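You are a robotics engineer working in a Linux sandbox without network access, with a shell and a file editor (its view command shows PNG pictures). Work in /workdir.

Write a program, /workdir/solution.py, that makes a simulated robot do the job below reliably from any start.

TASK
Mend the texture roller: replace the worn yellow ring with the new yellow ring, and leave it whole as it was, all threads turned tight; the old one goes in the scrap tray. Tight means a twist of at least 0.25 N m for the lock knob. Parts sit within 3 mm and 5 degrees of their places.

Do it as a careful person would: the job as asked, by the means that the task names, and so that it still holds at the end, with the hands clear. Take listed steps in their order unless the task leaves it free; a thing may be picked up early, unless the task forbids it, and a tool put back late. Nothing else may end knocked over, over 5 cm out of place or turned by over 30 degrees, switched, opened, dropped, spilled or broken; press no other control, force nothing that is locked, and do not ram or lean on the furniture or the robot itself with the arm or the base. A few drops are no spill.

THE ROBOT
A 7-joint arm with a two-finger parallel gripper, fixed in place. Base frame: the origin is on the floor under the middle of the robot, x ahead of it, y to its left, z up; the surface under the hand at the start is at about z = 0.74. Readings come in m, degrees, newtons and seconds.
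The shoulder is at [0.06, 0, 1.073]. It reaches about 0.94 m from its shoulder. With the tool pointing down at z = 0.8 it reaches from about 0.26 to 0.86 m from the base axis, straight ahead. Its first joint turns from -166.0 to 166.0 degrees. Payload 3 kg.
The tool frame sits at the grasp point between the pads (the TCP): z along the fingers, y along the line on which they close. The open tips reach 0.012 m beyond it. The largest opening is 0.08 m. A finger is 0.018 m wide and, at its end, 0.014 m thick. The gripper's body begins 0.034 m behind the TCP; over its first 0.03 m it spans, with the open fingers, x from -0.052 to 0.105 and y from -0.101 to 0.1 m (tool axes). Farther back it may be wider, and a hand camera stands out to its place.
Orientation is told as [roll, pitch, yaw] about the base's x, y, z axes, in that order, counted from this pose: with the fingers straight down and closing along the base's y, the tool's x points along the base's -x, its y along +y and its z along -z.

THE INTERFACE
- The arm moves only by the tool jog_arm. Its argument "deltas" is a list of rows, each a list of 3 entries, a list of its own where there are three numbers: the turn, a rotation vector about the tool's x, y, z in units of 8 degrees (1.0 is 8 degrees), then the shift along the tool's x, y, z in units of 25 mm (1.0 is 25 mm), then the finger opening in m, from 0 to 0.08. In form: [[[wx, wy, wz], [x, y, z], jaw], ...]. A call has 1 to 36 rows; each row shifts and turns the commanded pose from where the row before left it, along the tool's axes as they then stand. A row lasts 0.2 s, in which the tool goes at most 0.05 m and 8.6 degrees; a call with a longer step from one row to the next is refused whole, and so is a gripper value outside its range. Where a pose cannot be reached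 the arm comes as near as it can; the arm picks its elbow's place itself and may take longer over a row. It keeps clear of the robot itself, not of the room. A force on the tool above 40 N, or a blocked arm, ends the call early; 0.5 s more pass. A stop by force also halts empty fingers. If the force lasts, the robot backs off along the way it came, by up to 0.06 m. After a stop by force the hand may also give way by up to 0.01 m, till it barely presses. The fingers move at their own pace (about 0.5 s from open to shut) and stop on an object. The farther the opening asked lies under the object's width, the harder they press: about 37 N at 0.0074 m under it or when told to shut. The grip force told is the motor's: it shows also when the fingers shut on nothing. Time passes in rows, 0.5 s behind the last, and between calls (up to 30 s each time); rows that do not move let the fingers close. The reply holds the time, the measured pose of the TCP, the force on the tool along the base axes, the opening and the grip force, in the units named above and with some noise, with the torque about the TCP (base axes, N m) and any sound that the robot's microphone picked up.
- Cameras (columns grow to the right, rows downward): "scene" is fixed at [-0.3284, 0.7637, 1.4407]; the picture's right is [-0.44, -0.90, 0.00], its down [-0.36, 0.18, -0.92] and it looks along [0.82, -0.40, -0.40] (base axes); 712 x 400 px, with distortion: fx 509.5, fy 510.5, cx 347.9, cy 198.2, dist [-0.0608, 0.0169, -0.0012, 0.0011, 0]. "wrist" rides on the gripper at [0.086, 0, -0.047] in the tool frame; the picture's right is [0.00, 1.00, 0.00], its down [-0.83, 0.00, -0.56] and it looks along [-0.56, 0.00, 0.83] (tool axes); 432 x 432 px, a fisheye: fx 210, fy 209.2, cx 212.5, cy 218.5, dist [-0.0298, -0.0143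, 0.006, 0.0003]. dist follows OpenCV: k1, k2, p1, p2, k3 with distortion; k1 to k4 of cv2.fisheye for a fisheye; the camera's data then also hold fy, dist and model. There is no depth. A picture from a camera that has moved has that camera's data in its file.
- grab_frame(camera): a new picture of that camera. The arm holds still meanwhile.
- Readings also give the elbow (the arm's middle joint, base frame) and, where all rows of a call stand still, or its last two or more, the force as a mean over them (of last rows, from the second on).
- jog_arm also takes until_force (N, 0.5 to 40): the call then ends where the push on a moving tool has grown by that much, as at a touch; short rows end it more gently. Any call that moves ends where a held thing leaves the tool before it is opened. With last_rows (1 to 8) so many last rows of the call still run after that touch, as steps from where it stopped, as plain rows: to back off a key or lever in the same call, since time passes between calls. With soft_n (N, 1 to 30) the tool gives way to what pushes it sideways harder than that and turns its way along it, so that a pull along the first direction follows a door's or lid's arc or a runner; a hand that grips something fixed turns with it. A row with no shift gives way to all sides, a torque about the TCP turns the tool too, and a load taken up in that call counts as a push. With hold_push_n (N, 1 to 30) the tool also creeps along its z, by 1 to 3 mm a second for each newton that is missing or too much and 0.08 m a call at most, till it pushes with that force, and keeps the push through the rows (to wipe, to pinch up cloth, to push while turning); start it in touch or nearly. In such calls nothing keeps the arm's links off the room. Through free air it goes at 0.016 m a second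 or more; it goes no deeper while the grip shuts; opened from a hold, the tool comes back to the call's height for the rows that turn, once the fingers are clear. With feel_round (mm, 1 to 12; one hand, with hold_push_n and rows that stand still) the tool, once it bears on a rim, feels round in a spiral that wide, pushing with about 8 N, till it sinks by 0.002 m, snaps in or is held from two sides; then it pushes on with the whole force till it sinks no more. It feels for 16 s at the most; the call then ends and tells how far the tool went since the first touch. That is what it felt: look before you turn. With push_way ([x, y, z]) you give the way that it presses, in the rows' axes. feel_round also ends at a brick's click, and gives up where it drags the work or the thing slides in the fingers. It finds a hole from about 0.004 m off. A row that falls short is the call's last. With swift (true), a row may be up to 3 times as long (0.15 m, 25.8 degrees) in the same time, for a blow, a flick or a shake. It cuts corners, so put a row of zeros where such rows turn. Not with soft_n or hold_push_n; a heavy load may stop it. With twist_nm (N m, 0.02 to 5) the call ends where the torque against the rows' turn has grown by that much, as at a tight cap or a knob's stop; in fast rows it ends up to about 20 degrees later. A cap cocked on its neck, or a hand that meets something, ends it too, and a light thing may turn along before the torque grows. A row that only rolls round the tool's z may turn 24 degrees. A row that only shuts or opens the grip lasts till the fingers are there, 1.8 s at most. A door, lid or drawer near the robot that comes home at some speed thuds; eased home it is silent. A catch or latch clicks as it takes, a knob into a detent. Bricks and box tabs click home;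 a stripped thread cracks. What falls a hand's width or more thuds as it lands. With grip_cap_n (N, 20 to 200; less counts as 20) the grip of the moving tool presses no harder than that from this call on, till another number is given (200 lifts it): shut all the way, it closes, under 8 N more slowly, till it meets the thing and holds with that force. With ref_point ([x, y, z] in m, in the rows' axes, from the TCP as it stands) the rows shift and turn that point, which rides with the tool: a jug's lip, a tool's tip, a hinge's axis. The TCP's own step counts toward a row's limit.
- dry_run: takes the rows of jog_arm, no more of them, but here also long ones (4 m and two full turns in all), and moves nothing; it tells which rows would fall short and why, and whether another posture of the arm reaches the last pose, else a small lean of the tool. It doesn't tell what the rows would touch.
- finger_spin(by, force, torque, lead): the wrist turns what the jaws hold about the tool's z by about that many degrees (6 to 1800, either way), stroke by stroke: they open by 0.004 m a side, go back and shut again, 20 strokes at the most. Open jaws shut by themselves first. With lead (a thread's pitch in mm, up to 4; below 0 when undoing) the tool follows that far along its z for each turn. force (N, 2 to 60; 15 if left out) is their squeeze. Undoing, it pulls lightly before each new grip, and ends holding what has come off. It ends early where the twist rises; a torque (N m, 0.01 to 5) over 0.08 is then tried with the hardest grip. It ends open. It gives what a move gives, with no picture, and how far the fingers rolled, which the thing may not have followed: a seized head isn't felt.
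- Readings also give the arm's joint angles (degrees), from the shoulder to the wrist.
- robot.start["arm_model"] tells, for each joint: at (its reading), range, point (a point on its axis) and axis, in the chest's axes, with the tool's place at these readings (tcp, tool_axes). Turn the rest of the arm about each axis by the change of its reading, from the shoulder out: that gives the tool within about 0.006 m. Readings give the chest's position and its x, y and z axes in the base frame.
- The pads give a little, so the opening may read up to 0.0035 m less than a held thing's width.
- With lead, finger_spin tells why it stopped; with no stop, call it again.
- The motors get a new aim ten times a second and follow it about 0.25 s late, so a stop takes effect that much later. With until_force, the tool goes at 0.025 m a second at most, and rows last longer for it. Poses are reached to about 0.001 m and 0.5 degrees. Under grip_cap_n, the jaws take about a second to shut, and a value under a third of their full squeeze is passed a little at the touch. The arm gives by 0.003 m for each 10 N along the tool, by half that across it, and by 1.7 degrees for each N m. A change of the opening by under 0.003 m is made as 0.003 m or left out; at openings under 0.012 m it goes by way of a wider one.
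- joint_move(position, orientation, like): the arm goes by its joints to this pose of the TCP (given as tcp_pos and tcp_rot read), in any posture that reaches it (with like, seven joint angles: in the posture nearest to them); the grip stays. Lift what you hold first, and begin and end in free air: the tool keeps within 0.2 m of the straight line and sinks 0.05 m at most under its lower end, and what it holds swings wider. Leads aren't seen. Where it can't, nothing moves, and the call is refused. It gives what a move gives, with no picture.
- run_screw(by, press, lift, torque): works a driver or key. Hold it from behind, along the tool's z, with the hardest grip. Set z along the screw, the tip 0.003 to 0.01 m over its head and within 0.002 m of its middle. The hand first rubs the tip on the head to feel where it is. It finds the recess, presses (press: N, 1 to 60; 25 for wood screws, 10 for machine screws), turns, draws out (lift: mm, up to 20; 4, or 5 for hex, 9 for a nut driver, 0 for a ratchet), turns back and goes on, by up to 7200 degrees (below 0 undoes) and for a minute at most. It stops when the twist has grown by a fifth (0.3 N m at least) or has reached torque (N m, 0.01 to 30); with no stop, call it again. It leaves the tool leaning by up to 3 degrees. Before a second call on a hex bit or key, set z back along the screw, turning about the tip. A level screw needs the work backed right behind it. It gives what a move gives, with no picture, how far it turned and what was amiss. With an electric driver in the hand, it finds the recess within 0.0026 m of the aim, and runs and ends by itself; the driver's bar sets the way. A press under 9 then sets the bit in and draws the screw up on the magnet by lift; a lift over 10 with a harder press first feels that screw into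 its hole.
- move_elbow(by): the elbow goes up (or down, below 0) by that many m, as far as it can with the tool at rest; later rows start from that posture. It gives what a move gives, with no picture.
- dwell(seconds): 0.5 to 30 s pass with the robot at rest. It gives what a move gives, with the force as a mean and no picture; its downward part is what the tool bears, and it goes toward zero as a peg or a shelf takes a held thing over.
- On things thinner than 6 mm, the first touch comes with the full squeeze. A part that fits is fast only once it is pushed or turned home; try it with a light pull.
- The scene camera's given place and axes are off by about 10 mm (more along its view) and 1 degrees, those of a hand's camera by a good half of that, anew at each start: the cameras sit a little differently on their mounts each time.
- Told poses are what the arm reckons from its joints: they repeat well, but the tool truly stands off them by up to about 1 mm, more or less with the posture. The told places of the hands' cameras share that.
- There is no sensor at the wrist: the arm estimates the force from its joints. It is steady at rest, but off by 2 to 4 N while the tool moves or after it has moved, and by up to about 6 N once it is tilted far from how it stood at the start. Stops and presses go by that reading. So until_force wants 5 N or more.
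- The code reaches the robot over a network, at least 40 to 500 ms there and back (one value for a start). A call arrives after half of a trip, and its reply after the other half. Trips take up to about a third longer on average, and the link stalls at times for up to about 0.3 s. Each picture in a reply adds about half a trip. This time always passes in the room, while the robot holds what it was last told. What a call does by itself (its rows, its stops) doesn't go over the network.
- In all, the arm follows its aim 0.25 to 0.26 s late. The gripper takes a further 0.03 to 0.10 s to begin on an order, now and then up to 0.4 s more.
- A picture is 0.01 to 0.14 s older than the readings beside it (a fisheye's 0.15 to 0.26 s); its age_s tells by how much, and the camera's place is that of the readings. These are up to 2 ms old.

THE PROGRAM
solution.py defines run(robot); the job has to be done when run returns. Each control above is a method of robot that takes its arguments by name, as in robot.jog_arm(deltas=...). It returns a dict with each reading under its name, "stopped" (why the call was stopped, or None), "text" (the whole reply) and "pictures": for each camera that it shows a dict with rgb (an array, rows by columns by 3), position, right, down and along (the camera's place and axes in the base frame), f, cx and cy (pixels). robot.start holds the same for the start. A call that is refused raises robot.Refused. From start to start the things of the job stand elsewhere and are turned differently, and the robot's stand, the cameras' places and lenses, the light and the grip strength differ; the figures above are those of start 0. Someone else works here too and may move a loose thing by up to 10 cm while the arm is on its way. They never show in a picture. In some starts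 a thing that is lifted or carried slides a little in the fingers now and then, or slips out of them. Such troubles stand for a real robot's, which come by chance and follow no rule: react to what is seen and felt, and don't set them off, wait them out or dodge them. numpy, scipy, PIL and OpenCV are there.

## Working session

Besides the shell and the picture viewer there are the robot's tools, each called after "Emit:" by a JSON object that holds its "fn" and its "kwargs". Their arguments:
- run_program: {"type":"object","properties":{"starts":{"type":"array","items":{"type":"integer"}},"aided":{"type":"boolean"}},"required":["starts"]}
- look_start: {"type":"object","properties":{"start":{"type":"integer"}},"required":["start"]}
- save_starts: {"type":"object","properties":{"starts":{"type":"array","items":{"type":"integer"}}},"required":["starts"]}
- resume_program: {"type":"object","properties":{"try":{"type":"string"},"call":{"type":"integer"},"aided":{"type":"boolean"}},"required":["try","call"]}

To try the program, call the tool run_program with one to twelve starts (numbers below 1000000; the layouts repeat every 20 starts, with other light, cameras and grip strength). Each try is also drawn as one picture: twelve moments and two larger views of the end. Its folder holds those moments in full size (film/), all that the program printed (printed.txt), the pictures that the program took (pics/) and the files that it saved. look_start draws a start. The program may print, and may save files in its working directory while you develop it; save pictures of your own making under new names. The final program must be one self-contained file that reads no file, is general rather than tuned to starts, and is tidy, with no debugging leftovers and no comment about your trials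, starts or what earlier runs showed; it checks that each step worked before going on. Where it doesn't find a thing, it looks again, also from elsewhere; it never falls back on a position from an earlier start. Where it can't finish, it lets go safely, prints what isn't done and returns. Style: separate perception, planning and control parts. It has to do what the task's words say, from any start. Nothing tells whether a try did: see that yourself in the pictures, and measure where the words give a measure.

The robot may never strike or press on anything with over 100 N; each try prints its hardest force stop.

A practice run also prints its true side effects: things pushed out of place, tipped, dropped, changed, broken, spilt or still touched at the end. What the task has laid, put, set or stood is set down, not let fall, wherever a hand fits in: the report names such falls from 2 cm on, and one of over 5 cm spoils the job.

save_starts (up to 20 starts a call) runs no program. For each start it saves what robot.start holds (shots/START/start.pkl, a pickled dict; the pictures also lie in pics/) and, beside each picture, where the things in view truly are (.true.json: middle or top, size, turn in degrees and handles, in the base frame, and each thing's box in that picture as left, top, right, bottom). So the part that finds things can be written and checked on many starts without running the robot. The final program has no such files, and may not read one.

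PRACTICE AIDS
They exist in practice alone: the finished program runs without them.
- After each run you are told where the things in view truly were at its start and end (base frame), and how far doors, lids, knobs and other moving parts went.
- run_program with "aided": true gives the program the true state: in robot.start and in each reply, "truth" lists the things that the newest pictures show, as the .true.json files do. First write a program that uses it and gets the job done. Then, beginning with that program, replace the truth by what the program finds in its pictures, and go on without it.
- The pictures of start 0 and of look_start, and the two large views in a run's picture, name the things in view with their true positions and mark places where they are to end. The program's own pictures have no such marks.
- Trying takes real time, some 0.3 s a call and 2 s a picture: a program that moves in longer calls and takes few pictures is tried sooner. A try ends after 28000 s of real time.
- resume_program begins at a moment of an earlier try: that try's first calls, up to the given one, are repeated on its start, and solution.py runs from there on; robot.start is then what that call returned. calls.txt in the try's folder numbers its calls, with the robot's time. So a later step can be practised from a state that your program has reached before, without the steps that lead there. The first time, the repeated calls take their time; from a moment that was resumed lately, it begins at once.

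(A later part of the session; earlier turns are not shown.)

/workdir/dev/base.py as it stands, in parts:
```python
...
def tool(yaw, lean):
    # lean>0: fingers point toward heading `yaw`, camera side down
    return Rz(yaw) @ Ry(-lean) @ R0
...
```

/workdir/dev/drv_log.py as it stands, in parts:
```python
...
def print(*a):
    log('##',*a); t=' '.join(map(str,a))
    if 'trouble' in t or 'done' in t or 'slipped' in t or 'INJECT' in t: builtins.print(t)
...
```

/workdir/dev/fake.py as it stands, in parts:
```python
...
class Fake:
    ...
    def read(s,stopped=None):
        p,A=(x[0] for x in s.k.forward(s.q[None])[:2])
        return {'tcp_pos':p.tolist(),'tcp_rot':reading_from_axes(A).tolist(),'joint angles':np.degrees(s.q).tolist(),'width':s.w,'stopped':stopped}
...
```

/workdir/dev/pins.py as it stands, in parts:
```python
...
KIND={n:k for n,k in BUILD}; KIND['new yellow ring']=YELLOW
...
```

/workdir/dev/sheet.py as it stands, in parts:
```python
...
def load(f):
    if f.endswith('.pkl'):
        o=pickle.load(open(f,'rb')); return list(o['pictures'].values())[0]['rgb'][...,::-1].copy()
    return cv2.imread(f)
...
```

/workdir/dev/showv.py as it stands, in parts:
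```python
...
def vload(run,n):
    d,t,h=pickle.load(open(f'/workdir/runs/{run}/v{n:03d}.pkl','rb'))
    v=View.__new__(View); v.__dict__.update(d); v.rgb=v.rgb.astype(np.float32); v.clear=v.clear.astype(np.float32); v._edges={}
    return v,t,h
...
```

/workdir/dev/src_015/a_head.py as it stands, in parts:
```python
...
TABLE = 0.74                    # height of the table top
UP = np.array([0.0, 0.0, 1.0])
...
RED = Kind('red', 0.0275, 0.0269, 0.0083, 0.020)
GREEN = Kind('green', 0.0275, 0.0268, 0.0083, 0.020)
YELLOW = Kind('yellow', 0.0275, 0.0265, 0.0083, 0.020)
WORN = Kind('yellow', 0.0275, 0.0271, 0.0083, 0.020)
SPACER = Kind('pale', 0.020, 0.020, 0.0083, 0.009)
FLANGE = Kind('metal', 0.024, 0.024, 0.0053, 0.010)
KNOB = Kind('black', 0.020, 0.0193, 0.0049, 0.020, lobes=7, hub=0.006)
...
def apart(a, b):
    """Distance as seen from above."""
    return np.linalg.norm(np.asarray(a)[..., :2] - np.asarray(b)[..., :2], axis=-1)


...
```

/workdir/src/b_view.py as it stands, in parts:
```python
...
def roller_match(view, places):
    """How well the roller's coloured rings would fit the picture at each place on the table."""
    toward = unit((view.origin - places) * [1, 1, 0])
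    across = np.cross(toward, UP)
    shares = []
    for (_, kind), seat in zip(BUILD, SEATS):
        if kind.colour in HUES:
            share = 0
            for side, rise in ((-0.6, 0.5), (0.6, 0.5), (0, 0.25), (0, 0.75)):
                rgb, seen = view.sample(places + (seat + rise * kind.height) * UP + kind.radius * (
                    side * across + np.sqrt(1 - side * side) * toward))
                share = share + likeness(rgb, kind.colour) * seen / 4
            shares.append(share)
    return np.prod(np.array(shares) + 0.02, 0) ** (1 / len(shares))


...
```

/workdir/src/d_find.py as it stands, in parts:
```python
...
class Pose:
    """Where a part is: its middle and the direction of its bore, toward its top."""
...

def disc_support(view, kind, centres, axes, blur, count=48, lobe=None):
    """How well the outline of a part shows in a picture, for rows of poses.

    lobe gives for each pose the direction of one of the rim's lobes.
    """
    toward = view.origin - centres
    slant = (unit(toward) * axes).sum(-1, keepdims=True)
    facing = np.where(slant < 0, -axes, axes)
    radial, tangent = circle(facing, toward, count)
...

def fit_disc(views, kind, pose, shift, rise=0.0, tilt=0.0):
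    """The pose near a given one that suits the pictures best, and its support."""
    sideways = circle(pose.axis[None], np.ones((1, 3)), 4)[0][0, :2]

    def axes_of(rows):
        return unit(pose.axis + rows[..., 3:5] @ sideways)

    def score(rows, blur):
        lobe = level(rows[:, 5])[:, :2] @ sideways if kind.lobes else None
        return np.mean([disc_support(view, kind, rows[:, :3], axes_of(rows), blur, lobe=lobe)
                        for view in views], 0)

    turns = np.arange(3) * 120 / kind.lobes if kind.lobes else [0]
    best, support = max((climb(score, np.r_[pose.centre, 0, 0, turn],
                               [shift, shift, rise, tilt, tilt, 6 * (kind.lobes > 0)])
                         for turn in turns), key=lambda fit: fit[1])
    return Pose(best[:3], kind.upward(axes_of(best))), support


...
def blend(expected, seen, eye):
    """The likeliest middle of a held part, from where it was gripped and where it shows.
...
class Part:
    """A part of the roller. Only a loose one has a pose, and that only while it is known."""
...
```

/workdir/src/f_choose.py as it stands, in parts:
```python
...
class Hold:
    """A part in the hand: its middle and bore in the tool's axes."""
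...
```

```bash
cd /workdir && sed -n 260,510p src/h_job.py; cat src/c_calib.py; cat dev/build.sh dev/drv_log.py dev/drv_stress.py dev/lg.sh
```

```text
    def lay(self):
        """Lay the held part on a free spot of the table."""
        bench, part = self.bench, self.hold.part
        spots = self.tactics.spots(self.arm.joints, part, self.lean_for(part))
        spot, goal = self.bring(spots, 0, LOOK)
        bench.reserve(spot)
        bench.refresh(self.look_at_hold())
        if any(thing.distance(spot) < part.kind.radius + 0.02 for thing in bench.obstacles()):
            raise Trouble(f'the spot for the {part.name} is taken')
        self.set_down(spot, goal)

    def shift(self, part):
        """Take a loose part in any way and lay it where it is easy to take."""
        goal = need(self.tactics.any_grip(self.arm.joints, part), f'the {part.name} is out of reach')
        if self.take(part, goal):
            self.lay()

    def fetch(self, part):
        """Take a loose part as its place needs it, or else lay it where that can be done.

        Returns whether the part is now in the hand.
        """
        goal = self.tactics.grip(self.arm.joints, part, part.pose, self.lean_for(part))
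        if goal is not None and goal.cost > 2:
            other = self.tactics.any_grip(self.arm.joints, part)
            if other is not None and other.cost < goal.cost - 1.5:
                goal = None
        if goal is not None:
            return self.take(part, goal)
        self.shift(part)
        return False


class Job(Skills):
    """Takes, over and over, the step that the state of the bench calls for."""

    def __init__(self, robot):
        super().__init__(robot)
        self.scrapped = self.tight = self.inspected = False

    def take_off(self):
        """Take the top part off the spindle and lay it on the table."""
        arm, bench, part = self.arm, self.bench, self.bench.stack[-1]
        pose = bench.seat(part.kind, len(bench.stack) - 1)
        goal = need(self.tactics.grip(arm.joints, part, pose, LEAN),
                    f'the {part.name} is out of reach')
        self.travel(goal)
        view = arm.picture()
        bench.refresh(view)
        shift = find_stud(view, bench.axis) - bench.axis
        self.check_way_down(goal.p + shift, goal, part)
        arm.slide(at_height(goal.p + shift, max(goal.p[2] + 0.01, TABLE + STUD_TOP + 0.005)))
        self.grasp(part, Pose(pose.centre + shift, UP), goal.p + shift, goal)
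        self.lay()

    def spin_knob(self, height, turns, torque):
        """Centre the fingers round the knob and spin it; return why that stopped early, or ''."""
        arm, bench, knob = self.arm, self.bench, self.bench.wanted[-1]
        p = bench.axis + (SEATS[-2] + height) * UP
        if apart(arm.p, p) > 0.006 or arm.axes[2, 2] > -0.99:
            goal = self.tactics.grip(arm.joints, knob, bench.seat(KNOB, len(BUILD) - 1), 0.0)
            self.travel(need(goal, 'the lock knob is out of reach'))
        upright = hand_axes(hand_heading(arm.axes), 0.0)
        if arm.jog([(p, upright)], 0.004, until_force=8):
            raise Trouble('the hand met something at the lock knob')
        arm.settle(p, upright)
        stopped = arm.spin(turns, torque)
        if arm.width < 1.5 * KNOB.radius:
            self.lose(knob)
            raise Trouble('the lock knob is not on its stud')
        return stopped

    def unscrew(self):
        """Spin the knob off its stud and lay it on the table."""
        arm, knob, self.tight = self.arm, self.bench.wanted[-1], False
        if not any('come off' in self.spin_knob(min(0.015 + 0.003 * count, 0.022), -2.5, 1.0)
                   for count in range(6)):
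            raise Trouble('the lock knob does not come off')
        if not self.close_on(knob, Pose(arm.p + 0.005 * arm.axes[:, 2], UP)):
            self.lose(knob)
            raise Trouble('the lock knob is not in the fingers')
        self.lay()

    def scrap(self):
        """Set the worn ring down in the tray."""
        arm, bench, part = self.arm, self.bench, self.bench.worn
        if bench.tray.holds(part.pose) and self.tactics.any_grip(arm.joints, part) is None:
            self.scrapped = True
        elif self.fetch(part):
            for _ in range(3):
                tray = bench.tray
                _, goal = self.bring([tray.centre + TRAY_FLOOR * UP], 0.06, 0.085)
                found = find_tray([self.look_at_hold()], tray.centre, 0.13)
                if found is None:
                    self.lay()
                    bench.tray = None
                    return
                bench.tray = found
                if apart(found.centre, tray.centre) < 0.012:
                    self.set_down(found.centre + TRAY_FLOOR * UP, goal)
                    self.scrapped = True
                    return

    def line_up(self, height):
        """Hold the part just over the stud; return the TCP's place with the part at a height."""
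        arm, bench = self.arm, self.bench
        _, goal = self.bring([bench.axis + height * UP], 0.08, STUD_TOP + 0.025 - height)
        view = self.look_at_hold()
        if self.hold.pose(*view.tool).tilt > 5:
            raise Trouble(f'the {self.hold.part.name} sits askew in the fingers')
        p = self.hold.resting(find_stud(view, bench.axis) + height * UP, goal.axes)
        over = p + (STUD_TOP + 0.007 - height) * UP
        arm.slide(at_height(over, max(over[2] + 0.008, arm.aim[0][2])), over)
        arm.settle(over, goal.axes)
        return p

    def put_on(self):
        """Thread the next part on the spindle, down to its seat."""
        arm, bench, index = self.arm, self.bench, len(self.bench.stack)
        part = bench.wanted[index]
        if not self.fetch(part):
            return
        p = self.line_up(SEATS[index])
        touched = arm.feel(at_height(arm.aim[0], p[2] - 0.01), 0.002)
        for above, width in ((0.004, 4), (0.007, 5), (0.007, 7)):
            if arm.p[2] > p[2] + above:
                arm.feel_round(width)
        if not touched or abs(arm.p[2] - p[2]) > 0.007:
            raise Trouble(f'the {part.name} did not go down to its seat')
        self.let_go()
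        bench.stack.append(part)

    def start_knob(self):
        """Set the knob on the stud and give it its first turns."""
        arm, knob = self.arm, self.bench.wanted[-1]
        if not self.fetch(knob):
            return
        p = self.line_up(STUD_TOP)
        touched = arm.feel(at_height(arm.aim[0], p[2] - 0.009), 0.001)
        sank = touched and arm.p[2] > p[2] - 0.002 and arm.feel_round(5)
        if not -0.007 < arm.p[2] - p[2] < (0.001 if sank else -0.002):
            raise Trouble('the lock knob did not meet its thread')
        self.hold = None
        self.bench.stack.append(knob)
        arm.spin(1.5, 2 * TIGHT_NM)

    def tighten(self):
        """Spin the knob down, and try once more that it is tight."""
        for _ in range(4):
            if self.spin_knob(0.019, 2.5, 2 * TIGHT_NM):
                break
        self.tight = any('torque asked for' in self.spin_knob(0.017, 0.25, margin * TIGHT_NM)
                         for margin in (2, 1.6))
        if not self.tight:
            self.unscrew()
            raise Trouble('the lock knob did not get tight')

    def inspect(self):
        """Look at the finished roller and into the tray."""
        bench = self.bench
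        views = list(self.looks_down(self.round_roller((0.17, 145), (0.17, 215)), 0.33))
        if not any(roller_match(view, bench.axis[None, None]) > 0.3 for view in views):
            raise Trouble('the rings do not show in their order')
        if not bench.knob_is_home(views):
            self.unscrew()
            raise Trouble('the lock knob was not all the way down')
        for view in self.looks_down([bench.tray.centre], 0.3):
            bench.tray = find_tray([view], bench.tray.centre, 0.13)
            self.scrapped = (bench.tray is not None
                             and bench.find_flat(view, bench.worn, bench.tray.centre, 0.05))
        if not self.scrapped:
            self.lose(bench.worn)
            raise Trouble('the worn yellow ring is not seen in the scrap tray')
        self.inspected = True

    def next_step(self):
        """A word on the step that comes next, and the step; None when the job is done."""
        bench = self.bench
        if bench is None:
            return 'look at the bench', self.survey
        if self.hold is not None:
            return f'lay the {self.hold.part.name} down', self.lay
        if bench.tray is None:
            return 'look for the scrap tray', self.search_tray
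        for part in bench.loose:
            if part.pose is None:
                return f'look for the {part.name}', partial(self.search, part)
        for part in bench.loose:
            if not bench.lies_well(part) and not (part is bench.worn and self.scrapped):
                return f'lay the {part.name} straight', partial(self.shift, part)
        if bench.stack != bench.wanted[:len(bench.stack)]:
            top = bench.stack[-1]
            return f'take off the {top.name}', self.unscrew if top.kind == KNOB else self.take_off
        if not self.scrapped:
            return 'put the worn yellow ring in the scrap tray', self.scrap
        if bench.stack != bench.wanted:
            part = bench.wanted[len(bench.stack)]
            return f'put on the {part.name}', self.start_knob if part.kind == KNOB else self.put_on
        if not self.tight:
            return 'turn the lock knob tight', self.tighten
        if not self.inspected:
            return 'look the work over', self.inspect
        return None

    def work(self):
        """Take the steps, each a few times at most; return the one that is left, or None."""
        failures = Counter()
        for _ in range(150):
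            word, step = self.next_step() or (None, None)
            if word is None or failures[word] > 4:
                break
            print(word)
            self.goal = None
            try:
                step()
            except Dropped:
                print(f'  the {self.hold.part.name} has slipped out of the fingers')
                self.lose(self.hold.part)
                self.hold = None
            except Trouble as trouble:
                print(f'  trouble: {trouble}')
                failures[word] += 1
                if self.goal is not None:
                    self.planner.shunned.append(self.goal.joints)
        return word

    def leave(self):
        """Set down what is still held, and lift the hand clear."""
        arm = self.arm
        if self.hold is not None:
            with suppress(Trouble):
                arm.feel(at_height(arm.aim[0], TABLE), 0.004)
            with suppress(Trouble):
                self.let_go()
        with suppress(Trouble):
            self.rise()
            arm.slide(arm.aim[0] + 0.05 * UP)


def run(robot):
    job = Job(robot)
    left = job.work()
    job.leave()
    print('done' if left is None else f'not done: {left}, and the steps after that')

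def landmarks(view):
    """Pixels and descriptors of the spots that stand out in a picture."""
    grey = np.log(view.rgb.mean(-1) + 10)
    grey = np.uint8(128 + 110 * np.tanh((grey - cv2.GaussianBlur(grey, (0, 0), 12)) / 0.35))
    mask = cv2.erode(np.uint8(view.clear), np.ones((7, 7), np.uint8))
    spots, marks = cv2.SIFT_create(1500, 3, 0.015).detectAndCompute(grey, mask)
    if len(spots) < 2:
        raise Trouble('the hand camera shows nothing')
    return np.array([s.pt for s in spots]) - 0.25, np.sqrt(marks / marks.sum(1, keepdims=True))


def triangulate(a, b, pixels_a, pixels_b):
    """Where the rays of two views meet, by how many pixels they miss, and how far off that is."""
    rays_a, rays_b, base = a.rays(pixels_a), b.rays(pixels_b), b.origin - a.origin
    normal = np.cross(rays_a, rays_b)
    square = (normal * normal).sum(-1) + 1e-12
    far_a, far_b = ((np.cross(base, rays) * normal).sum(-1) / square for rays in (rays_b, rays_a))
    miss = a.focal[0] * (normal @ base) / np.sqrt(square) / np.hypot(far_a, far_b)
    return a.origin + far_a[:, None] * rays_a, miss, np.minimum(far_a, far_b)


def match_views(views):
    """For each pair of views, the pixels that show the same spots."""
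    found, pairs = [landmarks(view) for view in views], []
    for (a, (spots_a, marks_a)), (b, (spots_b, marks_b)) in combinations(zip(views, found), 2):
        unlike = 1 - marks_a @ marks_b.T
        best, (least, second) = unlike.argmin(1), np.sort(unlike, 1)[:, :2].T
        sure = (unlike.argmin(0)[best] == np.arange(len(best))) & (least < 0.7 * second)
        pixels_a, pixels_b = spots_a[sure], spots_b[best[sure]]
        _, miss, far = triangulate(a, b, pixels_a, pixels_b)
        good = (np.abs(miss) < 9) & (far > 0.05) & (far < 0.8) & (apart(pixels_a, pixels_b) > 3)
        pairs.append((a, b, pixels_a[good], pixels_b[good]))
    return pairs


def fingertip_shift(views, mount):
    """How far the open fingertips show from where a mount puts them (camera axes), or None."""
    view = copy(views[-1])
    view.correct(mount)
    view.replace_picture(np.mean([each.rgb for each in views], 0))
    inner, outer = view.opening / 2 + 0.001, view.opening / 2 + 0.009
    corners = np.array([(.0094, inner, .0086), (.0094, outer, .0086), (.0094, outer, -.0055),
                        (-.0094, outer, -.0055), (-.0094, inner, -.0055)])
    lines = [(a * [1, side, 1], b * [1, side, 1]) for side in (-1, 1)
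             for a, b in zip(corners, corners[1:])]
    p, axes = view.tool
    points = p + np.vstack([np.linspace(a, b, 10)[1:-1] for a, b in lines]) @ axes.T
    tangents = np.repeat([unit(b - a) for a, b in lines], 8, 0) @ axes.T

    def score(rows, blur):
        return view.support(points + (rows @ view.told[1].T)[:, None], tangents,
                            np.ones(len(points)), blur)

    shift, support = climb(score, np.zeros(3), [0.002] * 3)
    return shift if support > 0.5 else None


def calibrate(views):
    """The error of the hand camera's mount, and the places of the spots seen in several views.

    The spots give the camera's turn; the fingertips, close by, pin down its place.
    """
    pairs = match_views(views)
    if sum(len(pair[2]) for pair in pairs) < 100:
        raise Trouble('the hand camera sees too little to be calibrated')

    def misses(mount):
        for view in views:
            view.correct(mount)
        return np.concatenate([triangulate(*pair)[1] for pair in pairs])

    def adjust(mount_of, guess):
        for scale in (2.0, 0.4):
            guess = least_squares(lambda x: misses(mount_of(x)), guess, loss='cauchy',
                                  f_scale=scale, x_scale=0.003).x
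        return mount_of(guess)

    mount = adjust(lambda x: x, np.zeros(6))
    shift = fingertip_shift(views, mount)
    if shift is not None:
        tips = (views[0].tool[0] - views[0].told[0]) @ views[0].told[1]
        seen = Rotation.from_rotvec(mount[3:]).inv().apply(tips + shift - mount[:3])
        mount = adjust(lambda x: np.r_[tips - Rotation.from_rotvec(x).apply(seen), x], mount[3:])
    sure = np.abs(misses(mount)) < 0.8
    return mount, np.vstack([triangulate(*pair)[0] for pair in pairs])[sure]


def find_card(spots, roller):
    """The box round the standing card that most of the raised spots lie on, or None."""
    spots = spots[(spots[:, 2] > TABLE + 0.02) & (apart(spots, roller) > 0.08)]
    if len(spots) < 30:
        return None
    trios = spots[np.random.default_rng(2).integers(len(spots), size=(400, 3))]
    normals = unit(np.cross(trios[:, 1] - trios[:, 0], trios[:, 2] - trios[:, 0]))
    near = np.abs(spots @ normals.T - (trios[:, 0] * normals).sum(1)) < 0.005
    on = spots[near[:, np.argmax(near.sum(0) * (np.abs(normals).sum(1) > 0.5))]]
    normal = np.linalg.svd(on - on.mean(0), full_matrices=False)[2][2]
    if len(on) < 20 or abs(normal[2]) > 0.8:
        return None
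    along = unit(np.cross(UP, normal))
    axes = np.stack([along, np.cross(normal, along), normal], 1)
    foot = on.mean(0) + axes[:, 1] * (TABLE - on[:, 2].mean()) / axes[2, 1]
    left, right = np.percentile((on - foot) @ along, [1, 99])
    half = max((right - left) / 2, CARD_WIDTH - (right - left) / 2) + 0.005
    return Block(foot + along * (left + right) / 2 + axes[:, 1] * CARD_HEIGHT / 2, axes,
                 np.array([half, CARD_HEIGHT / 2 + 0.01, 0.004]))

#!/bin/bash
# build solution.py from the sections, with optional practice drivers appended
cd /workdir; cat src/*.py "$@" > solution.py; python3 -m py_compile solution.py && rm -rf __pycache__; wc -l solution.py


# ---- practice logging ----
import pickle, time, builtins, traceback, sys
LOG=open('log.txt','w'); np.set_printoptions(precision=4,suppress=True,linewidth=250,legacy='1.25')
def log(*a): builtins.print(*a,file=LOG,flush=True)
def print(*a):
    log('##',*a); t=' '.join(map(str,a))
    if 'trouble' in t or 'done' in t or 'slipped' in t or 'INJECT' in t: builtins.print(t)
STATE={'n':0,'pic':0,'truth':None,'job':None}
class Spy:
    def __init__(s,r): s._r=r; s.start=r.start; s.Refused=r.Refused
    def __getattr__(s,name):
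        def f(**k):
            STATE['n']+=1
            try: o=getattr(s._r,name)(**k)
            except s.Refused as e: log(STATE['n'],name,'REFUSED',e); raise
            if name=='grab_frame':
                STATE['truth']=o.get('truth'); return o
            if name=='dwell': return o
            a={x:y for x,y in k.items() if x not in('deltas','like','orientation','position','push_way')}
            extra=[l for l in o['text'].split('\n') if not l.startswith(('t:','tcp','ft_','width','finger_f','joint','elbow','chest','stopped','done'))]
            log(STATE['n'],name[:6],len(k.get('deltas',[])),a or '','t%.0f'%o['t'],o['tcp_pos'],o['tcp_rot'],'F',o['ft_force'],'w',o['width'],(o['stopped'] or '')[:150],'|'.join(extra)[:260],np.round(o['joint angles']) if name in('finger_spin','joint_move') else '')
            return o
        return f
_picture=Arm.picture
def picture(self,camera='wrist'):
    v=_picture(self,camera); STATE['pic']+=1; j=STATE['job']
    d=dict(v.__dict__); d['rgb']=np.uint8(v.rgb); d['clear']=np.uint8(v.clear)
    pickle.dump((d,STATE['truth'],j.hold and (j.hold.part.name,j.hold.offset,j.hold.axis)),open('v%03d.pkl'%STATE['n'],'wb')); log(STATE['n'],'PICTURE',np.degrees(self.joints).round())
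    return v
Arm.picture=picture
def terr(c):
    T=[t for t in STATE['truth'] or [] if 'centre' in t]
    if not T: return ''
    t=min(T,key=lambda t:np.linalg.norm(np.array(t['centre'])-c)); return '%s err %s tilt %s'%(t['name'],((c-t['centre'])*1e3).round(1),t.get('tilt'))
def spy(name,show,owner=None):
    f=getattr(owner,name) if owner else globals()[name]
    def g(*a,**k):
        t=time.process_time(); r=f(*a,**k); t=time.process_time()-t; s=show(r,*a,**k)
        if s: log('    ',name,s,'(%.0fs)'%t if t>2 else '')
        return r
    if owner: setattr(owner,name,g)
    else: globals()[name]=g
def pstr(p): return p and '%s tilt %.0f %s'%(p.centre,p.tilt,terr(p.centre))
def show_fit(r,views,kind,pose,shift,rise=0,tilt=0):
    who=sys._getframe(2).f_code.co_name
    if who=='confirm' and r[1]>0.45 or who in('<listcomp>','<genexpr>','spot_part') and sys._getframe(3).f_code.co_name!='pin_down': return ''
    return '%s %s %.2f moved %s tilt %.1f %s'%(who,kind.colour,r[1],((r[0].centre-pose.centre)*1e3).round(1),r[0].tilt,terr(r[0].centre))
spy('fit_disc',show_fit)
spy('find_stud',lambda r,v,a:str(((r-a)*1e3).round(2)))
spy('find_tray',lambda r,*a:'None' if r is None else '%s %.1f'%(r.centre,r.heading))
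spy('calibrate',lambda r,v:'%s %s'%((r[0][:3]*1e3).round(2),np.degrees(r[0][3:]).round(2)))
spy('fingertip_shift',lambda r,*a:'None' if r is None else str((r*1e3).round(2)))
spy('spot_part',lambda r,b,v,part,*a,**k:'%s: %s'%(part.name,[pstr(p) for p in r[:3]]),Bench)
spy('pin_down',lambda r,b,v,part,g:'%s %s %s'%(part.name,r,pstr(part.pose)),Bench)
spy('knob_is_home',lambda r,*a:str(r),Bench)
_reach=Planner.reach
def reach(self,*a,**k):
    who=sys._getframe(2).f_code.co_name; n=0
    for g in _reach(self,*a,**k):
        n+=1; log('     plan',who,'%s cost %.2f %s %s'%(g.choice[:3].round(3),g.cost,g.p.round(3),np.degrees(g.joints).round())); yield g
    if not n: log('     plan',who,'NONE')
Planner.reach=reach
spy('low_route',lambda r,*a:'None' if r is None else ' '.join(str(p.round(3)) for p,_ in r),Planner)
spy('blend',lambda r,e,s,eye:'%s %s'%(((r-e)*1e3).round(1),terr(r)))
_next=Job.next_step
def next_step(self):
    log('-- call',STATE['n']); return _next(self)
Job.next_step=next_step
_survey=Skills.survey
def survey(self):
    _survey(self)
    try: pickle.dump(plain(self.bench),open('bench.pkl','wb'))
    except Exception as e: log('no bench dump',e)
def plain(b):
    return dict(axis=b.axis,fixed=[(type(f).__name__,f.__dict__) for f in b.fixed],places=b.places,room=b.room,tray=b.tray and b.tray.__dict__,new=b.new.pose and b.new.pose.__dict__)
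Skills.survey=survey
def run(robot):
    STATE['job']=job=Job(Spy(robot))
    try:
        left=job.work(); job.leave(); print('done' if left is None else f'not done: {left}')
    except Exception: log(traceback.format_exc()); raise

# ---- practice: drops on purpose ----
RNG=None; INJ={'left':5,'last':-9,'n':0,'lie':False,'flipped':False}
def let_fall(job,note):
    arm=job.arm; print('INJECT',note,job.hold.part.name,'at',(arm.p-job.bench.axis).round(3),'tilt %.0f'%job.hold.pose(arm.p,arm.axes).tilt)
    w=arm.width; arm.set_jaw(min(0.08,w+0.014)); arm.call('dwell',seconds=1.5)
    raise Dropped('x')
_bring=Skills.bring
def bring(self,spots,short,height):
    INJ['n']+=1; arm=self.arm; bench=self.bench
    if INJ['lie'] or INJ['left']<=0 or INJ['n']-INJ['last']<2 or RNG.random()>0.45: return _bring(self,spots,short,height)
    INJ['left']-=1; INJ['last']=INJ['n']; kind=RNG.choice(['stud','route','tray','plate','edge'],p=[.25,.2,.15,.2,.2])
    go=Arm.go
    def partway(a,*poses):
        way=straight_ways([a.aim,*poses],0.004,3); Arm.go=go
        near=[i for i,(p,_) in enumerate(way) if apart(p,bench.axis)<0.07]
        i=RNG.choice(near) if near and kind=='stud' else RNG.integers(len(way))
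        a.jog(way[5:i:6]+[way[i]]); let_fall(self,kind)
    if kind=='stud' and short==0.08:
        spot,goal=_bring(self,spots,short,height)
        arm.slide(arm.aim[0]+RNG.uniform(0.03,0.08)*level(goal.choice[0])); let_fall(self,kind)
    if kind in('stud','route'):
        Arm.go=partway
        try: return _bring(self,spots,short,height)
        finally: Arm.go=go
    if kind=='tray':
        _bring(self,[bench.tray.centre+RNG.uniform(-.05,.05,3)*[1,1,0]],0,0.075); let_fall(self,kind)
    if kind=='plate':
        self.loosen(); self.rise()
        arm.slide(at_height(bench.axis+RNG.uniform(0.055,0.075)*level(RNG.uniform(0,360)),HOVER)); let_fall(self,kind)
    spot,goal=_bring(self,self.tactics.spots(arm.joints,self.hold.part,LEAN),0,0.06)
    h,l=goal.choice[:2]
    for lean in ((-30,-15) if l>15 else (70,55)):
        way=arm.kinematics.follow(arm.joints,(arm.p,hand_axes(h,np.float64(lean))))
        if self.planner.is_free(way,bench.obstacles(),0.06): arm.go((arm.p,hand_axes(h,np.float64(lean)))); break
    arm.feel(arm.p-0.045*UP,0.005); let_fall(self,kind)
Skills.bring=bring
_confirm=Bench.confirm; _look=Skills.look_at_hold
Bench.confirm=lambda s,v,p: True if INJ['lie'] and p.kind==KNOB else _confirm(s,v,p)
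Skills.look_at_hold=lambda s: s.arm.picture() if INJ['lie'] else _look(s)
_unscrew=Job.unscrew
def unscrew(self):
    _unscrew(self); knob=self.bench.wanted[-1]
    if INJ['flipped'] or not INJ['flip']: return
    INJ['flipped']=True
    try:
        for _ in range(2):
            INJ['lie']=True; knob.pose.axis=-knob.pose.axis
            self.shift(knob); INJ['lie']=False
            self.lose(knob); self.search(knob); print('INJECT flip: tilt %.0f'%knob.pose.tilt)
    finally: INJ['lie']=False
Job.unscrew=unscrew
_run=run
def run(robot):
    global RNG
    RNG=np.random.default_rng(int(abs(robot.start['pictures']['scene']['position'][0])*1e5)); INJ['flip']=RNG.random()<0.5
    if INJ['flip']: INJ['left']=3
    _run(robot)
#!/bin/bash
# lg.sh run first last : condensed log between call numbers
awk -v a=$2 -v b=$3 '/^[0-9]+ /{n=$1} n>=a && n<=b' /workdir/runs/$1/log.txt | sed "s/mean force: \[[^]]*\]//; s/the force on the tool changed by as much as was asked[^|]*/FORCE/; s/jog_ar //; s/{'until_force': \([0-9]*\)}/uf\1/; s/, /,/g" | grep -v "^-- call" | cut -c1-${4:-160}
```

```bash
cd /workdir && ls dev runs | head -120; cat dev/load.py dev/showv.py dev/t_pins.py dev/pins.py dev/ed.py; diff dev/src_015/d_find.py src/d_find.py | head -120
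```

```text
dev:
base.py
bench0.pkl
bench10.pkl
bench13.pkl
bench15.pkl
bench18.pkl
bench4.pkl
bench5.pkl
bench9.pkl
build.sh
cal0.pkl
cal10.pkl
cal13.pkl
cal15.pkl
cal18.pkl
cal4.pkl
cal5.pkl
cal9.pkl
cam.py
drv_log.py
drv_probe.py
drv_stress.py
drv_survey.py
ed.py
fake.py
holds.pkl
kin.py
lg.sh
load.py
mkset.py
model.py
pins.py
set_pins.pkl
sheet.py
showv.py
slips.py
sol_010.py
src_010
src_014
src_015
t1.py
t10.py
t11.py
t12.py
t13.py
t14.py
t15.py
t16.py
t17.py
t18.py
t2.py
t3.py
t4.py
t5.py
t6.py
t7.py
t8.py
t9.py
t_crisp.py
t_edge.py
t_ortho.py
t_ov.py
t_pins.py
t_pinv.py
t_search.py
t_search2.py

runs:
002_start9
003_start9
004_start13
005_start9
006_start0
006_start10
006_start13
006_start5
007_start15
007_start18
007_start4
007_start9
008_start1
008_start18
009_start1
009_start18
010_start0
010_start10
010_start13
010_start15
010_start18
010_start4
010_start5
010_start9
011_start9
012_start9
013_start18
013_start2
013_start4
013_start5
014_start100
014_start101
014_start103
014_start106
014_start107
014_start108
014_start111
014_start112
014_start114
014_start116
014_start117
014_start119
015_start101
015_start107
015_start109
015_start110
015_start112
015_start113
015_start115
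015_start119
016_start201
import glob, json, pickle, sys, numpy as np, cv2
np.set_printoptions(precision=4,suppress=True,linewidth=200)
SRC=''.join(open(f).read() for f in sorted(glob.glob('/workdir/src/*.py')))
exec(compile(SRC,'src','exec'))
def layout(i):
    t={}
    for cam in('scene','wrist'):
        for x in json.load(open(f'/workdir/shots/{i}/pics/000_{cam}.true.json'))['things']: t.setdefault(x['name'],x)
    return t
def start(i): return pickle.load(open(f'/workdir/shots/{i}/start.pkl','rb'))
def load_views(f):
    out=[]
    for d in pickle.load(open(f,'rb')):
        v=View.__new__(View); v.__dict__.update(d); out.append(v)
    return out
SURV={s:f'/workdir/runs/00{6 if s in (0,5,10,13) else 7}_start{s}/views.pkl' for s in (0,5,10,13,9,15,18,4)}
def calibrated(s):
    import os
    V=load_views(SURV[s]); f=f'/workdir/dev/cal{s}.pkl'
    for v in V: v._edges={}
    if not os.path.exists(f): pickle.dump(calibrate(V),open(f,'wb'))
    m,P=pickle.load(open(f,'rb'))
    for v in V: v.correct(m); v.mask_hand()
    return V,m,P
def snap(run,i,m):
    o=pickle.load(open(glob.glob(f'/workdir/runs/{run}/snap_{i:03d}_*.pkl')[0],'rb')); s=start(9)
    R=axes_from_reading(s['tcp_rot']); oo,A=View(s['pictures']['wrist']).told
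    v=View(o['pictures']['wrist'],(R.T@(oo-s['tcp_pos']),R.T@A),o['state']['width']); v.correct(m); v.mask_hand(); return v,o
exec(open('/workdir/dev/load.py').read())
def vload(run,n):
    d,t,h=pickle.load(open(f'/workdir/runs/{run}/v{n:03d}.pkl','rb'))
    v=View.__new__(View); v.__dict__.update(d); v.rgb=v.rgb.astype(np.float32); v.clear=v.clear.astype(np.float32); v._edges={}
    return v,t,h
def crop(v,c=None,half=70,scale=4):
    im=np.uint8(v.rgb)
    if c is None: return cv2.resize(im,None,fx=half*2*scale/432,fy=half*2*scale/432,interpolation=cv2.INTER_CUBIC)
    u=np.int32(v.project(np.array(c,float))); im=np.pad(im,((half,half),(half,half),(0,0)))
    u=np.clip(u,0,431)
    return cv2.resize(im[u[1]:u[1]+2*half,u[0]:u[0]+2*half],None,fx=scale,fy=scale,interpolation=cv2.INTER_CUBIC)
def sheet(ims,cols=3,out='/workdir/view/z.png'):
    while len(ims)%cols: ims.append(np.zeros_like(ims[0]))
    cv2.imwrite(out,np.vstack([np.hstack(ims[i:i+cols]) for i in range(0,len(ims),cols)])[...,::-1])
if __name__=='__main__' and len(sys.argv)>2:
    sheet([crop(vload(sys.argv[1],int(n))[0],None,54,4) for n in sys.argv[2:]],min(3,len(sys.argv)-2))
exec(open('/workdir/dev/pins.py').read())
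import time
part,of=int(sys.argv[1]),int(sys.argv[2])
for run,name,pics,g,t in pickle.load(open('/workdir/dev/set_pins.pkl','rb'))[part::of]:
    if len(sys.argv)>3 and not eval(sys.argv[3]): continue
    V=[vload(run,n)[0] for n in pics]; kind=KIND[name]; t0=time.time()
    places = level_grid(at_height(g, TABLE), 0.021, 0.003).reshape(-1, 3)
    guesses = [Pose(g,UP)] + resting_guesses(V, kind, places, every_axis(kind), 4)
    fits = [fit_disc(V, kind, each, 0.003, 0.004, 0.12) for each in guesses]
    pose, s = max(fits, key=lambda fit: fit[1])
    if kind.hub:
        fits.append(fit_disc(V, kind, Pose(pose.centre, -pose.axis), 0.002, 0.003, 0.1)); pose, s = max(fits, key=lambda fit: fit[1])
    ll=sum(looks_like(v,kind,pose) for v in V)
    print('TRUE ' if t else 'false','%.2f'%s,run[:3]+run[-4:],pics[0],kind.colour,'tilt %.0f'%pose.tilt,'looks',ll,*(('true',t['tilt'],'err',((pose.centre-t['centre'])*1e3).round(1)) if t else ()),'%.0fs'%(time.time()-t0),flush=True)
"""collect every pin_down episode of some runs: its three views, the part, the truth"""
import re,glob,os
__name__='x'; exec(open('/workdir/dev/showv.py').read())
KIND={n:k for n,k in BUILD}; KIND['new yellow ring']=YELLOW
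TRUE={'lock knob':'lock knob','end flange':'end flange','worn yellow ring':'worn yellow ring','new yellow ring':'new yellow ring','green ring':'green ring'}
def episodes(pattern):
    out=[]
    for f in sorted(glob.glob(f'/workdir/runs/{pattern}/log.txt')):
        run=f.split('/')[3]; pics=[]; last=None
        for l in open(f):
            m=re.match(r'(\d+) PICTURE',l)
            if m: pics.append(int(m.group(1)))
            if 'spot_part' in l or l.startswith('##'): pics=[]
            m=re.match(r'\s+pin_down (.*?) (True|False)',l)
            if m: out.append((run,m.group(1),pics,m.group(2),l.strip())); pics=[]
    return out
def middle(V): return at_height(np.mean([v.origin for v in V],0),TABLE)

def edit(path, pairs):
    path='/workdir/src/'+path
    s=open(path).read()
    for a,b in pairs:
        if isinstance(a,tuple):
            assert s.count(a[0])==1,(path,a,s.count(a[0]))
            i=s.index(a[0]); j=s.index(a[1],i) if a[1] else len(s)
            s=s[:i]+b+s[j:]
        else:
            assert s.count(a)==1,(path,a,s.count(a)); s=s.replace(a,b)
    open(path,'w').write(s)
2a3
> CLOSED = True
16a18,22
>     @property
>     def is_level(self):
>         """Whether the part lies flat, either way up."""
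>         return not FLAT <= self.tilt <= 180 - FLAT
> 
41,44c47
<     half = kind.height / 2
<     end, near, far = ((centres + height * facing)[:, None] for height in (
<         half, half - kind.hub * (slant < 0), kind.hub * (slant >= 0) - half))
<     wall_shows = (radial * toward[:, None]).sum(-1) > kind.rim
---
>     half, step = kind.height / 2, np.array([-0.3, 0, 0.3])[:, None, None]
46,52c49,64
<     flanks = [count // 4, 3 * count // 4]
<     lines = [(near + rim, along, length * np.where(wall_shows, 0.5, 1)),
<              (far + rim, along, length * wall_shows),
<              (end + kind.bore * radial[:, ::2], tangent[:, ::2],
<               length[:, ::2] * np.minimum(2 * np.abs(slant), 1)),
<              ((near + far) / 2 + rim[:, flanks], np.stack([facing] * 2, 1),
<               np.tile(1 - slant ** 2, 2) * count * half / (np.pi * kind.rim))]
---
>     flanks, inner = [count // 4, 3 * count // 4], 0.6 * np.abs(slant)
> 
>     def drum(rim, along, radius, bottom, top):
>         """Points, tangents and weights of the outline of a piece between two heights."""
>         middle, rise = centres + (bottom + top) / 2 * axes, (top - bottom) * facing
>         wall_shows = (radial * toward[:, None]).sum(-1) > radius
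>         sides = np.concatenate((middle + step * rise)[:, :, None] + rim[:, flanks], 1)
>         return [(middle[:, None] + rise[:, None] / 2 + rim, along,
>                  radius * length * np.where(wall_shows, inner, 1)),
>                 (middle[:, None] - rise[:, None] / 2 + rim, along, radius * length * wall_shows),
>                 (sides, np.stack([facing] * 6, 1),
>                  np.tile(1 - slant ** 2, 6) * count * (top - bottom) / (6 * np.pi))]
> 
>     lines = drum(rim, along, kind.rim, kind.hub - half, half)
>     lines.append(((centres + half * facing)[:, None] + kind.bore * radial[:, ::2], tangent[:, ::2],
>                   kind.rim * length[:, ::2] * slant ** 2))
54,56c66,72
<         lines.append((end + kind.radius / 2 * radial[:, ::2], tangent[:, ::2],
<                       0.7 * length[:, ::2] * (slant < 0.2)))
<     return view.support(*(np.concatenate(each, 1) for each in zip(*lines)), blur)
---
>         for points, tangents, weights in drum(kind.radius / 2 * radial, tangent, kind.radius / 2,
>                                               -half, kind.hub - half):
>             under = (centres + (kind.hub - half) * axes)[:, None] - points
>             past = (under * axes[:, None]).sum(-1) / np.where(np.abs(slant) < 0.01, 0.01, slant)
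>             out = np.linalg.norm(past[..., None] * unit(toward)[:, None] - under, axis=-1) > kind.rim
>             lines.append((points, tangents, weights * np.where(out, 1, 1.5 * inner * (slant < 0))))
>     return view.support(*(np.concatenate(each, 1) for each in zip(*lines)), blur, closed=CLOSED)
132,133c148,151
<     guesses = []
<     for axis in axes if len(places) else []:
---
>     if not len(places):
>         return []
>     guesses, blur = [], 1.5 if views[0].origin[2] > places[0, 2] + 0.26 else 2.5
>     for axis in axes:
136c154
<             disc_support(view, kind, some, np.tile(axis, (len(some), 1)), 1.5, 20)
---
>             disc_support(view, kind, some, np.tile(axis, (len(some), 1)), blur, 20)
367c385,386
<         if (support < CERTAIN or 2 * sum(looks_like(view, kind, pose) for view in views) < len(views)
---
>         if (support < (SURE if pose.is_level else CERTAIN)
>                 or 2 * sum(looks_like(view, kind, pose) for view in views) < len(views)
371c390
<         if abs(pose.axis[2]) > np.cos(np.radians(FLAT)):
---
>         if pose.is_level:
```

```bash
cd /workdir && cat > dev/t_reg.py <<'EOF'
exec(open('/workdir/dev/pins.py').read())
import time
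old={}
s=open('/workdir/dev/src_015/d_find.py').read()
i=s.index('def disc_support'); j=s.index('def fit_disc')
G=globals(); NEW=disc_support
exec(s[i:j],G); OLD=disc_support
def use(m):
    G['disc_support']=OLD if m==0 else NEW; G['CLOSED']=m==2
part,of=int(sys.argv[1]),int(sys.argv[2])
files=sorted(glob.glob('/workdir/runs/01[456]_*/v*.pkl')); rng=np.random.default_rng(0); rng.shuffle(files)
out=[]
t0=time.time()
def kind_of(n):
    for k,v in (('lock knob',KNOB),('flange',FLANGE),('spacer',SPACER),('worn',WORN),('new yellow',YELLOW),('green',GREEN),('red ring',RED)):
        if k in n: return v
for f in files[part::of]:
    if time.time()-t0>float(sys.argv[3]): break
    run,n=f.split('/')[3],int(f.split('/v')[-1][:-4])
    v,T,h=vload(run,n)
    if not T or not hasattr(v,'tool'): continue
    T=[t for t in T if 'centre' in t]
    if h:
        kind=KIND[h[0]]; hold=Hold(Part(h[0],kind),h[1],h[2]); e=hold.pose(*v.tool)
        t=min(T,key=lambda t:np.linalg.norm(np.array(t['centre'])-e.centre))
        if np.linalg.norm(np.array(t['centre'])-e.centre)>0.02: continue
        r=[]
        for m in range(3):
            use(m)
            pose,sup=max((fit_disc([v],kind,Pose(e.centre-d*UP,e.axis),0.002,0.003) for d in (0,0.008)),key=lambda f:f[1])
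            tl,b=fit_disc([v],kind,pose,0.002,0.002,0.12)
            if b>sup+0.05: pose,sup=tl,b
            c=blend(e.centre,pose.centre,v.origin)
            r.append((sup,apart(c,t['centre']),c[2]-t['centre'][2],pose.tilt-t.get('tilt',0)))
        out.append(('hold',kind.colour,run,n,r))
    else:
        for t in T:
            kind=kind_of(t['name']); c=np.array(t['centre'])
            if kind is None or t.get('tilt',0)>3 or c[2]>TABLE+kind.height/2+0.002: continue
            if apart(c,v.tool[0])>0.03 or v.tool[0][2]-c[2]>0.09 : continue
            r=[]
            g=Pose(c+rng.normal(0,0.0012,3)*[1,1,0],UP)
            for m in range(3):
                use(m); pose,sup=fit_disc([v],kind,g,0.002); r.append((sup,apart(pose.centre,c),0,0))
            out.append(('take',kind.colour,run,n,r))
pickle.dump(out,open(f'/tmp/reg{part}.pkl','wb'))
EOF
(OMP_NUM_THREADS=1 python3 dev/t_reg.py 0 2 400 & OMP_NUM_THREADS=1 python3 dev/t_reg.py 1 2 400; wait)
cat > dev/t_reg2.py <<'EOF'
import pickle,numpy as np
np.set_printoptions(precision=2,suppress=True,linewidth=200)
O=pickle.load(open('/tmp/reg0.pkl','rb'))+pickle.load(open('/tmp/reg1.pkl','rb'))
for w in('hold','take'):
  for c in('red','green','yellow','pale','metal','black'):
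    R=np.array([o[4] for o in O if o[0]==w and o[1]==c])
    if len(R): print(w,c,len(R),'sup min',R[:,:,0].min(0),'p10',np.percentile(R[:,:,0],10,0),'med',np.median(R[:,:,0],0),'err med',1e3*np.median(R[:,:,1],0),'max',1e3*R[:,:,1].max(0),'dz max',1e3*abs(R[:,:,2]).max(0),'tilt',abs(R[:,:,3]).max(0))
EOF
python3 dev/t_reg2.py
```

```text
hold red 27 sup min [0.44 0.44 0.42] p10 [0.51 0.51 0.48] med [0.56 0.56 0.54] err med [0.89 0.88 0.87] max [3.8  3.79 3.77] dz max [3.05 3.08 3.09] tilt [0.68 0.68 0.68]
hold green 31 sup min [0.49 0.49 0.46] p10 [0.53 0.53 0.49] med [0.62 0.62 0.56] err med [1.35 1.34 1.31] max [3.02 3.02 3.01] dz max [4.53 4.52 4.37] tilt [179.84 179.84 179.84]
hold yellow 39 sup min [0.46 0.46 0.39] p10 [0.55 0.55 0.43] med [0.6  0.62 0.52] err med [0.91 0.91 0.97] max [3.28 3.28 3.31] dz max [1.96 1.96 1.92] tilt [179.78 179.78 179.78]
hold pale 65 sup min [0.45 0.46 0.41] p10 [0.58 0.58 0.53] med [0.66 0.66 0.63] err med [0.96 0.96 0.97] max [3.09 3.09 3.09] dz max [2.65 2.65 2.54] tilt [4.75 4.75 4.75]
hold metal 26 sup min [0.49 0.49 0.45] p10 [0.57 0.57 0.53] med [0.66 0.66 0.64] err med [0.9 0.9 0.9] max [2.77 2.77 2.76] dz max [3.18 3.18 3.12] tilt [0.81 0.81 0.81]
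hold black 37 sup min [0.18 0.19 0.14] p10 [0.47 0.46 0.39] med [0.59 0.61 0.47] err med [1.09 1.12 1.24] max [15.11  9.86  9.92] dz max [ 9.11 12.58 12.5 ] tilt [33.65 33.65 33.65]
take red 15 sup min [0.61 0.61 0.6 ] p10 [0.62 0.62 0.62] med [0.66 0.66 0.66] err med [0.92 0.93 0.91] max [1.95 1.95 1.94] dz max [0. 0. 0.] tilt [0. 0. 0.]
take green 15 sup min [0.54 0.53 0.53] p10 [0.55 0.55 0.54] med [0.6  0.6  0.59] err med [1.25 1.26 1.22] max [2.63 2.62 2.64] dz max [0. 0. 0.] tilt [0. 0. 0.]
take yellow 34 sup min [0.52 0.5  0.49] p10 [0.62 0.61 0.58] med [0.66 0.66 0.65] err med [1.04 1.03 1.01] max [3.83 3.82 3.83] dz max [0. 0. 0.] tilt [0. 0. 0.]
take pale 26 sup min [0.72 0.72 0.71] p10 [0.72 0.72 0.72] med [0.75 0.75 0.75] err med [0.9  0.9  0.92] max [3.12 3.12 3.14] dz max [0. 0. 0.] tilt [0. 0. 0.]
take metal 14 sup min [0.6  0.6  0.59] p10 [0.6  0.6  0.59] med [0.73 0.73 0.72] err med [0.83 0.82 0.8 ] max [1.92 1.92 1.9 ] dz max [0. 0. 0.] tilt [0. 0. 0.]
take black 15 sup min [0.49 0.49 0.45] p10 [0.51 0.51 0.47] med [0.54 0.55 0.53] err med [0.82 0.82 0.82] max [2.33 2.35 2.34] dz max [0. 0. 0.] tilt [0. 0. 0.]
```

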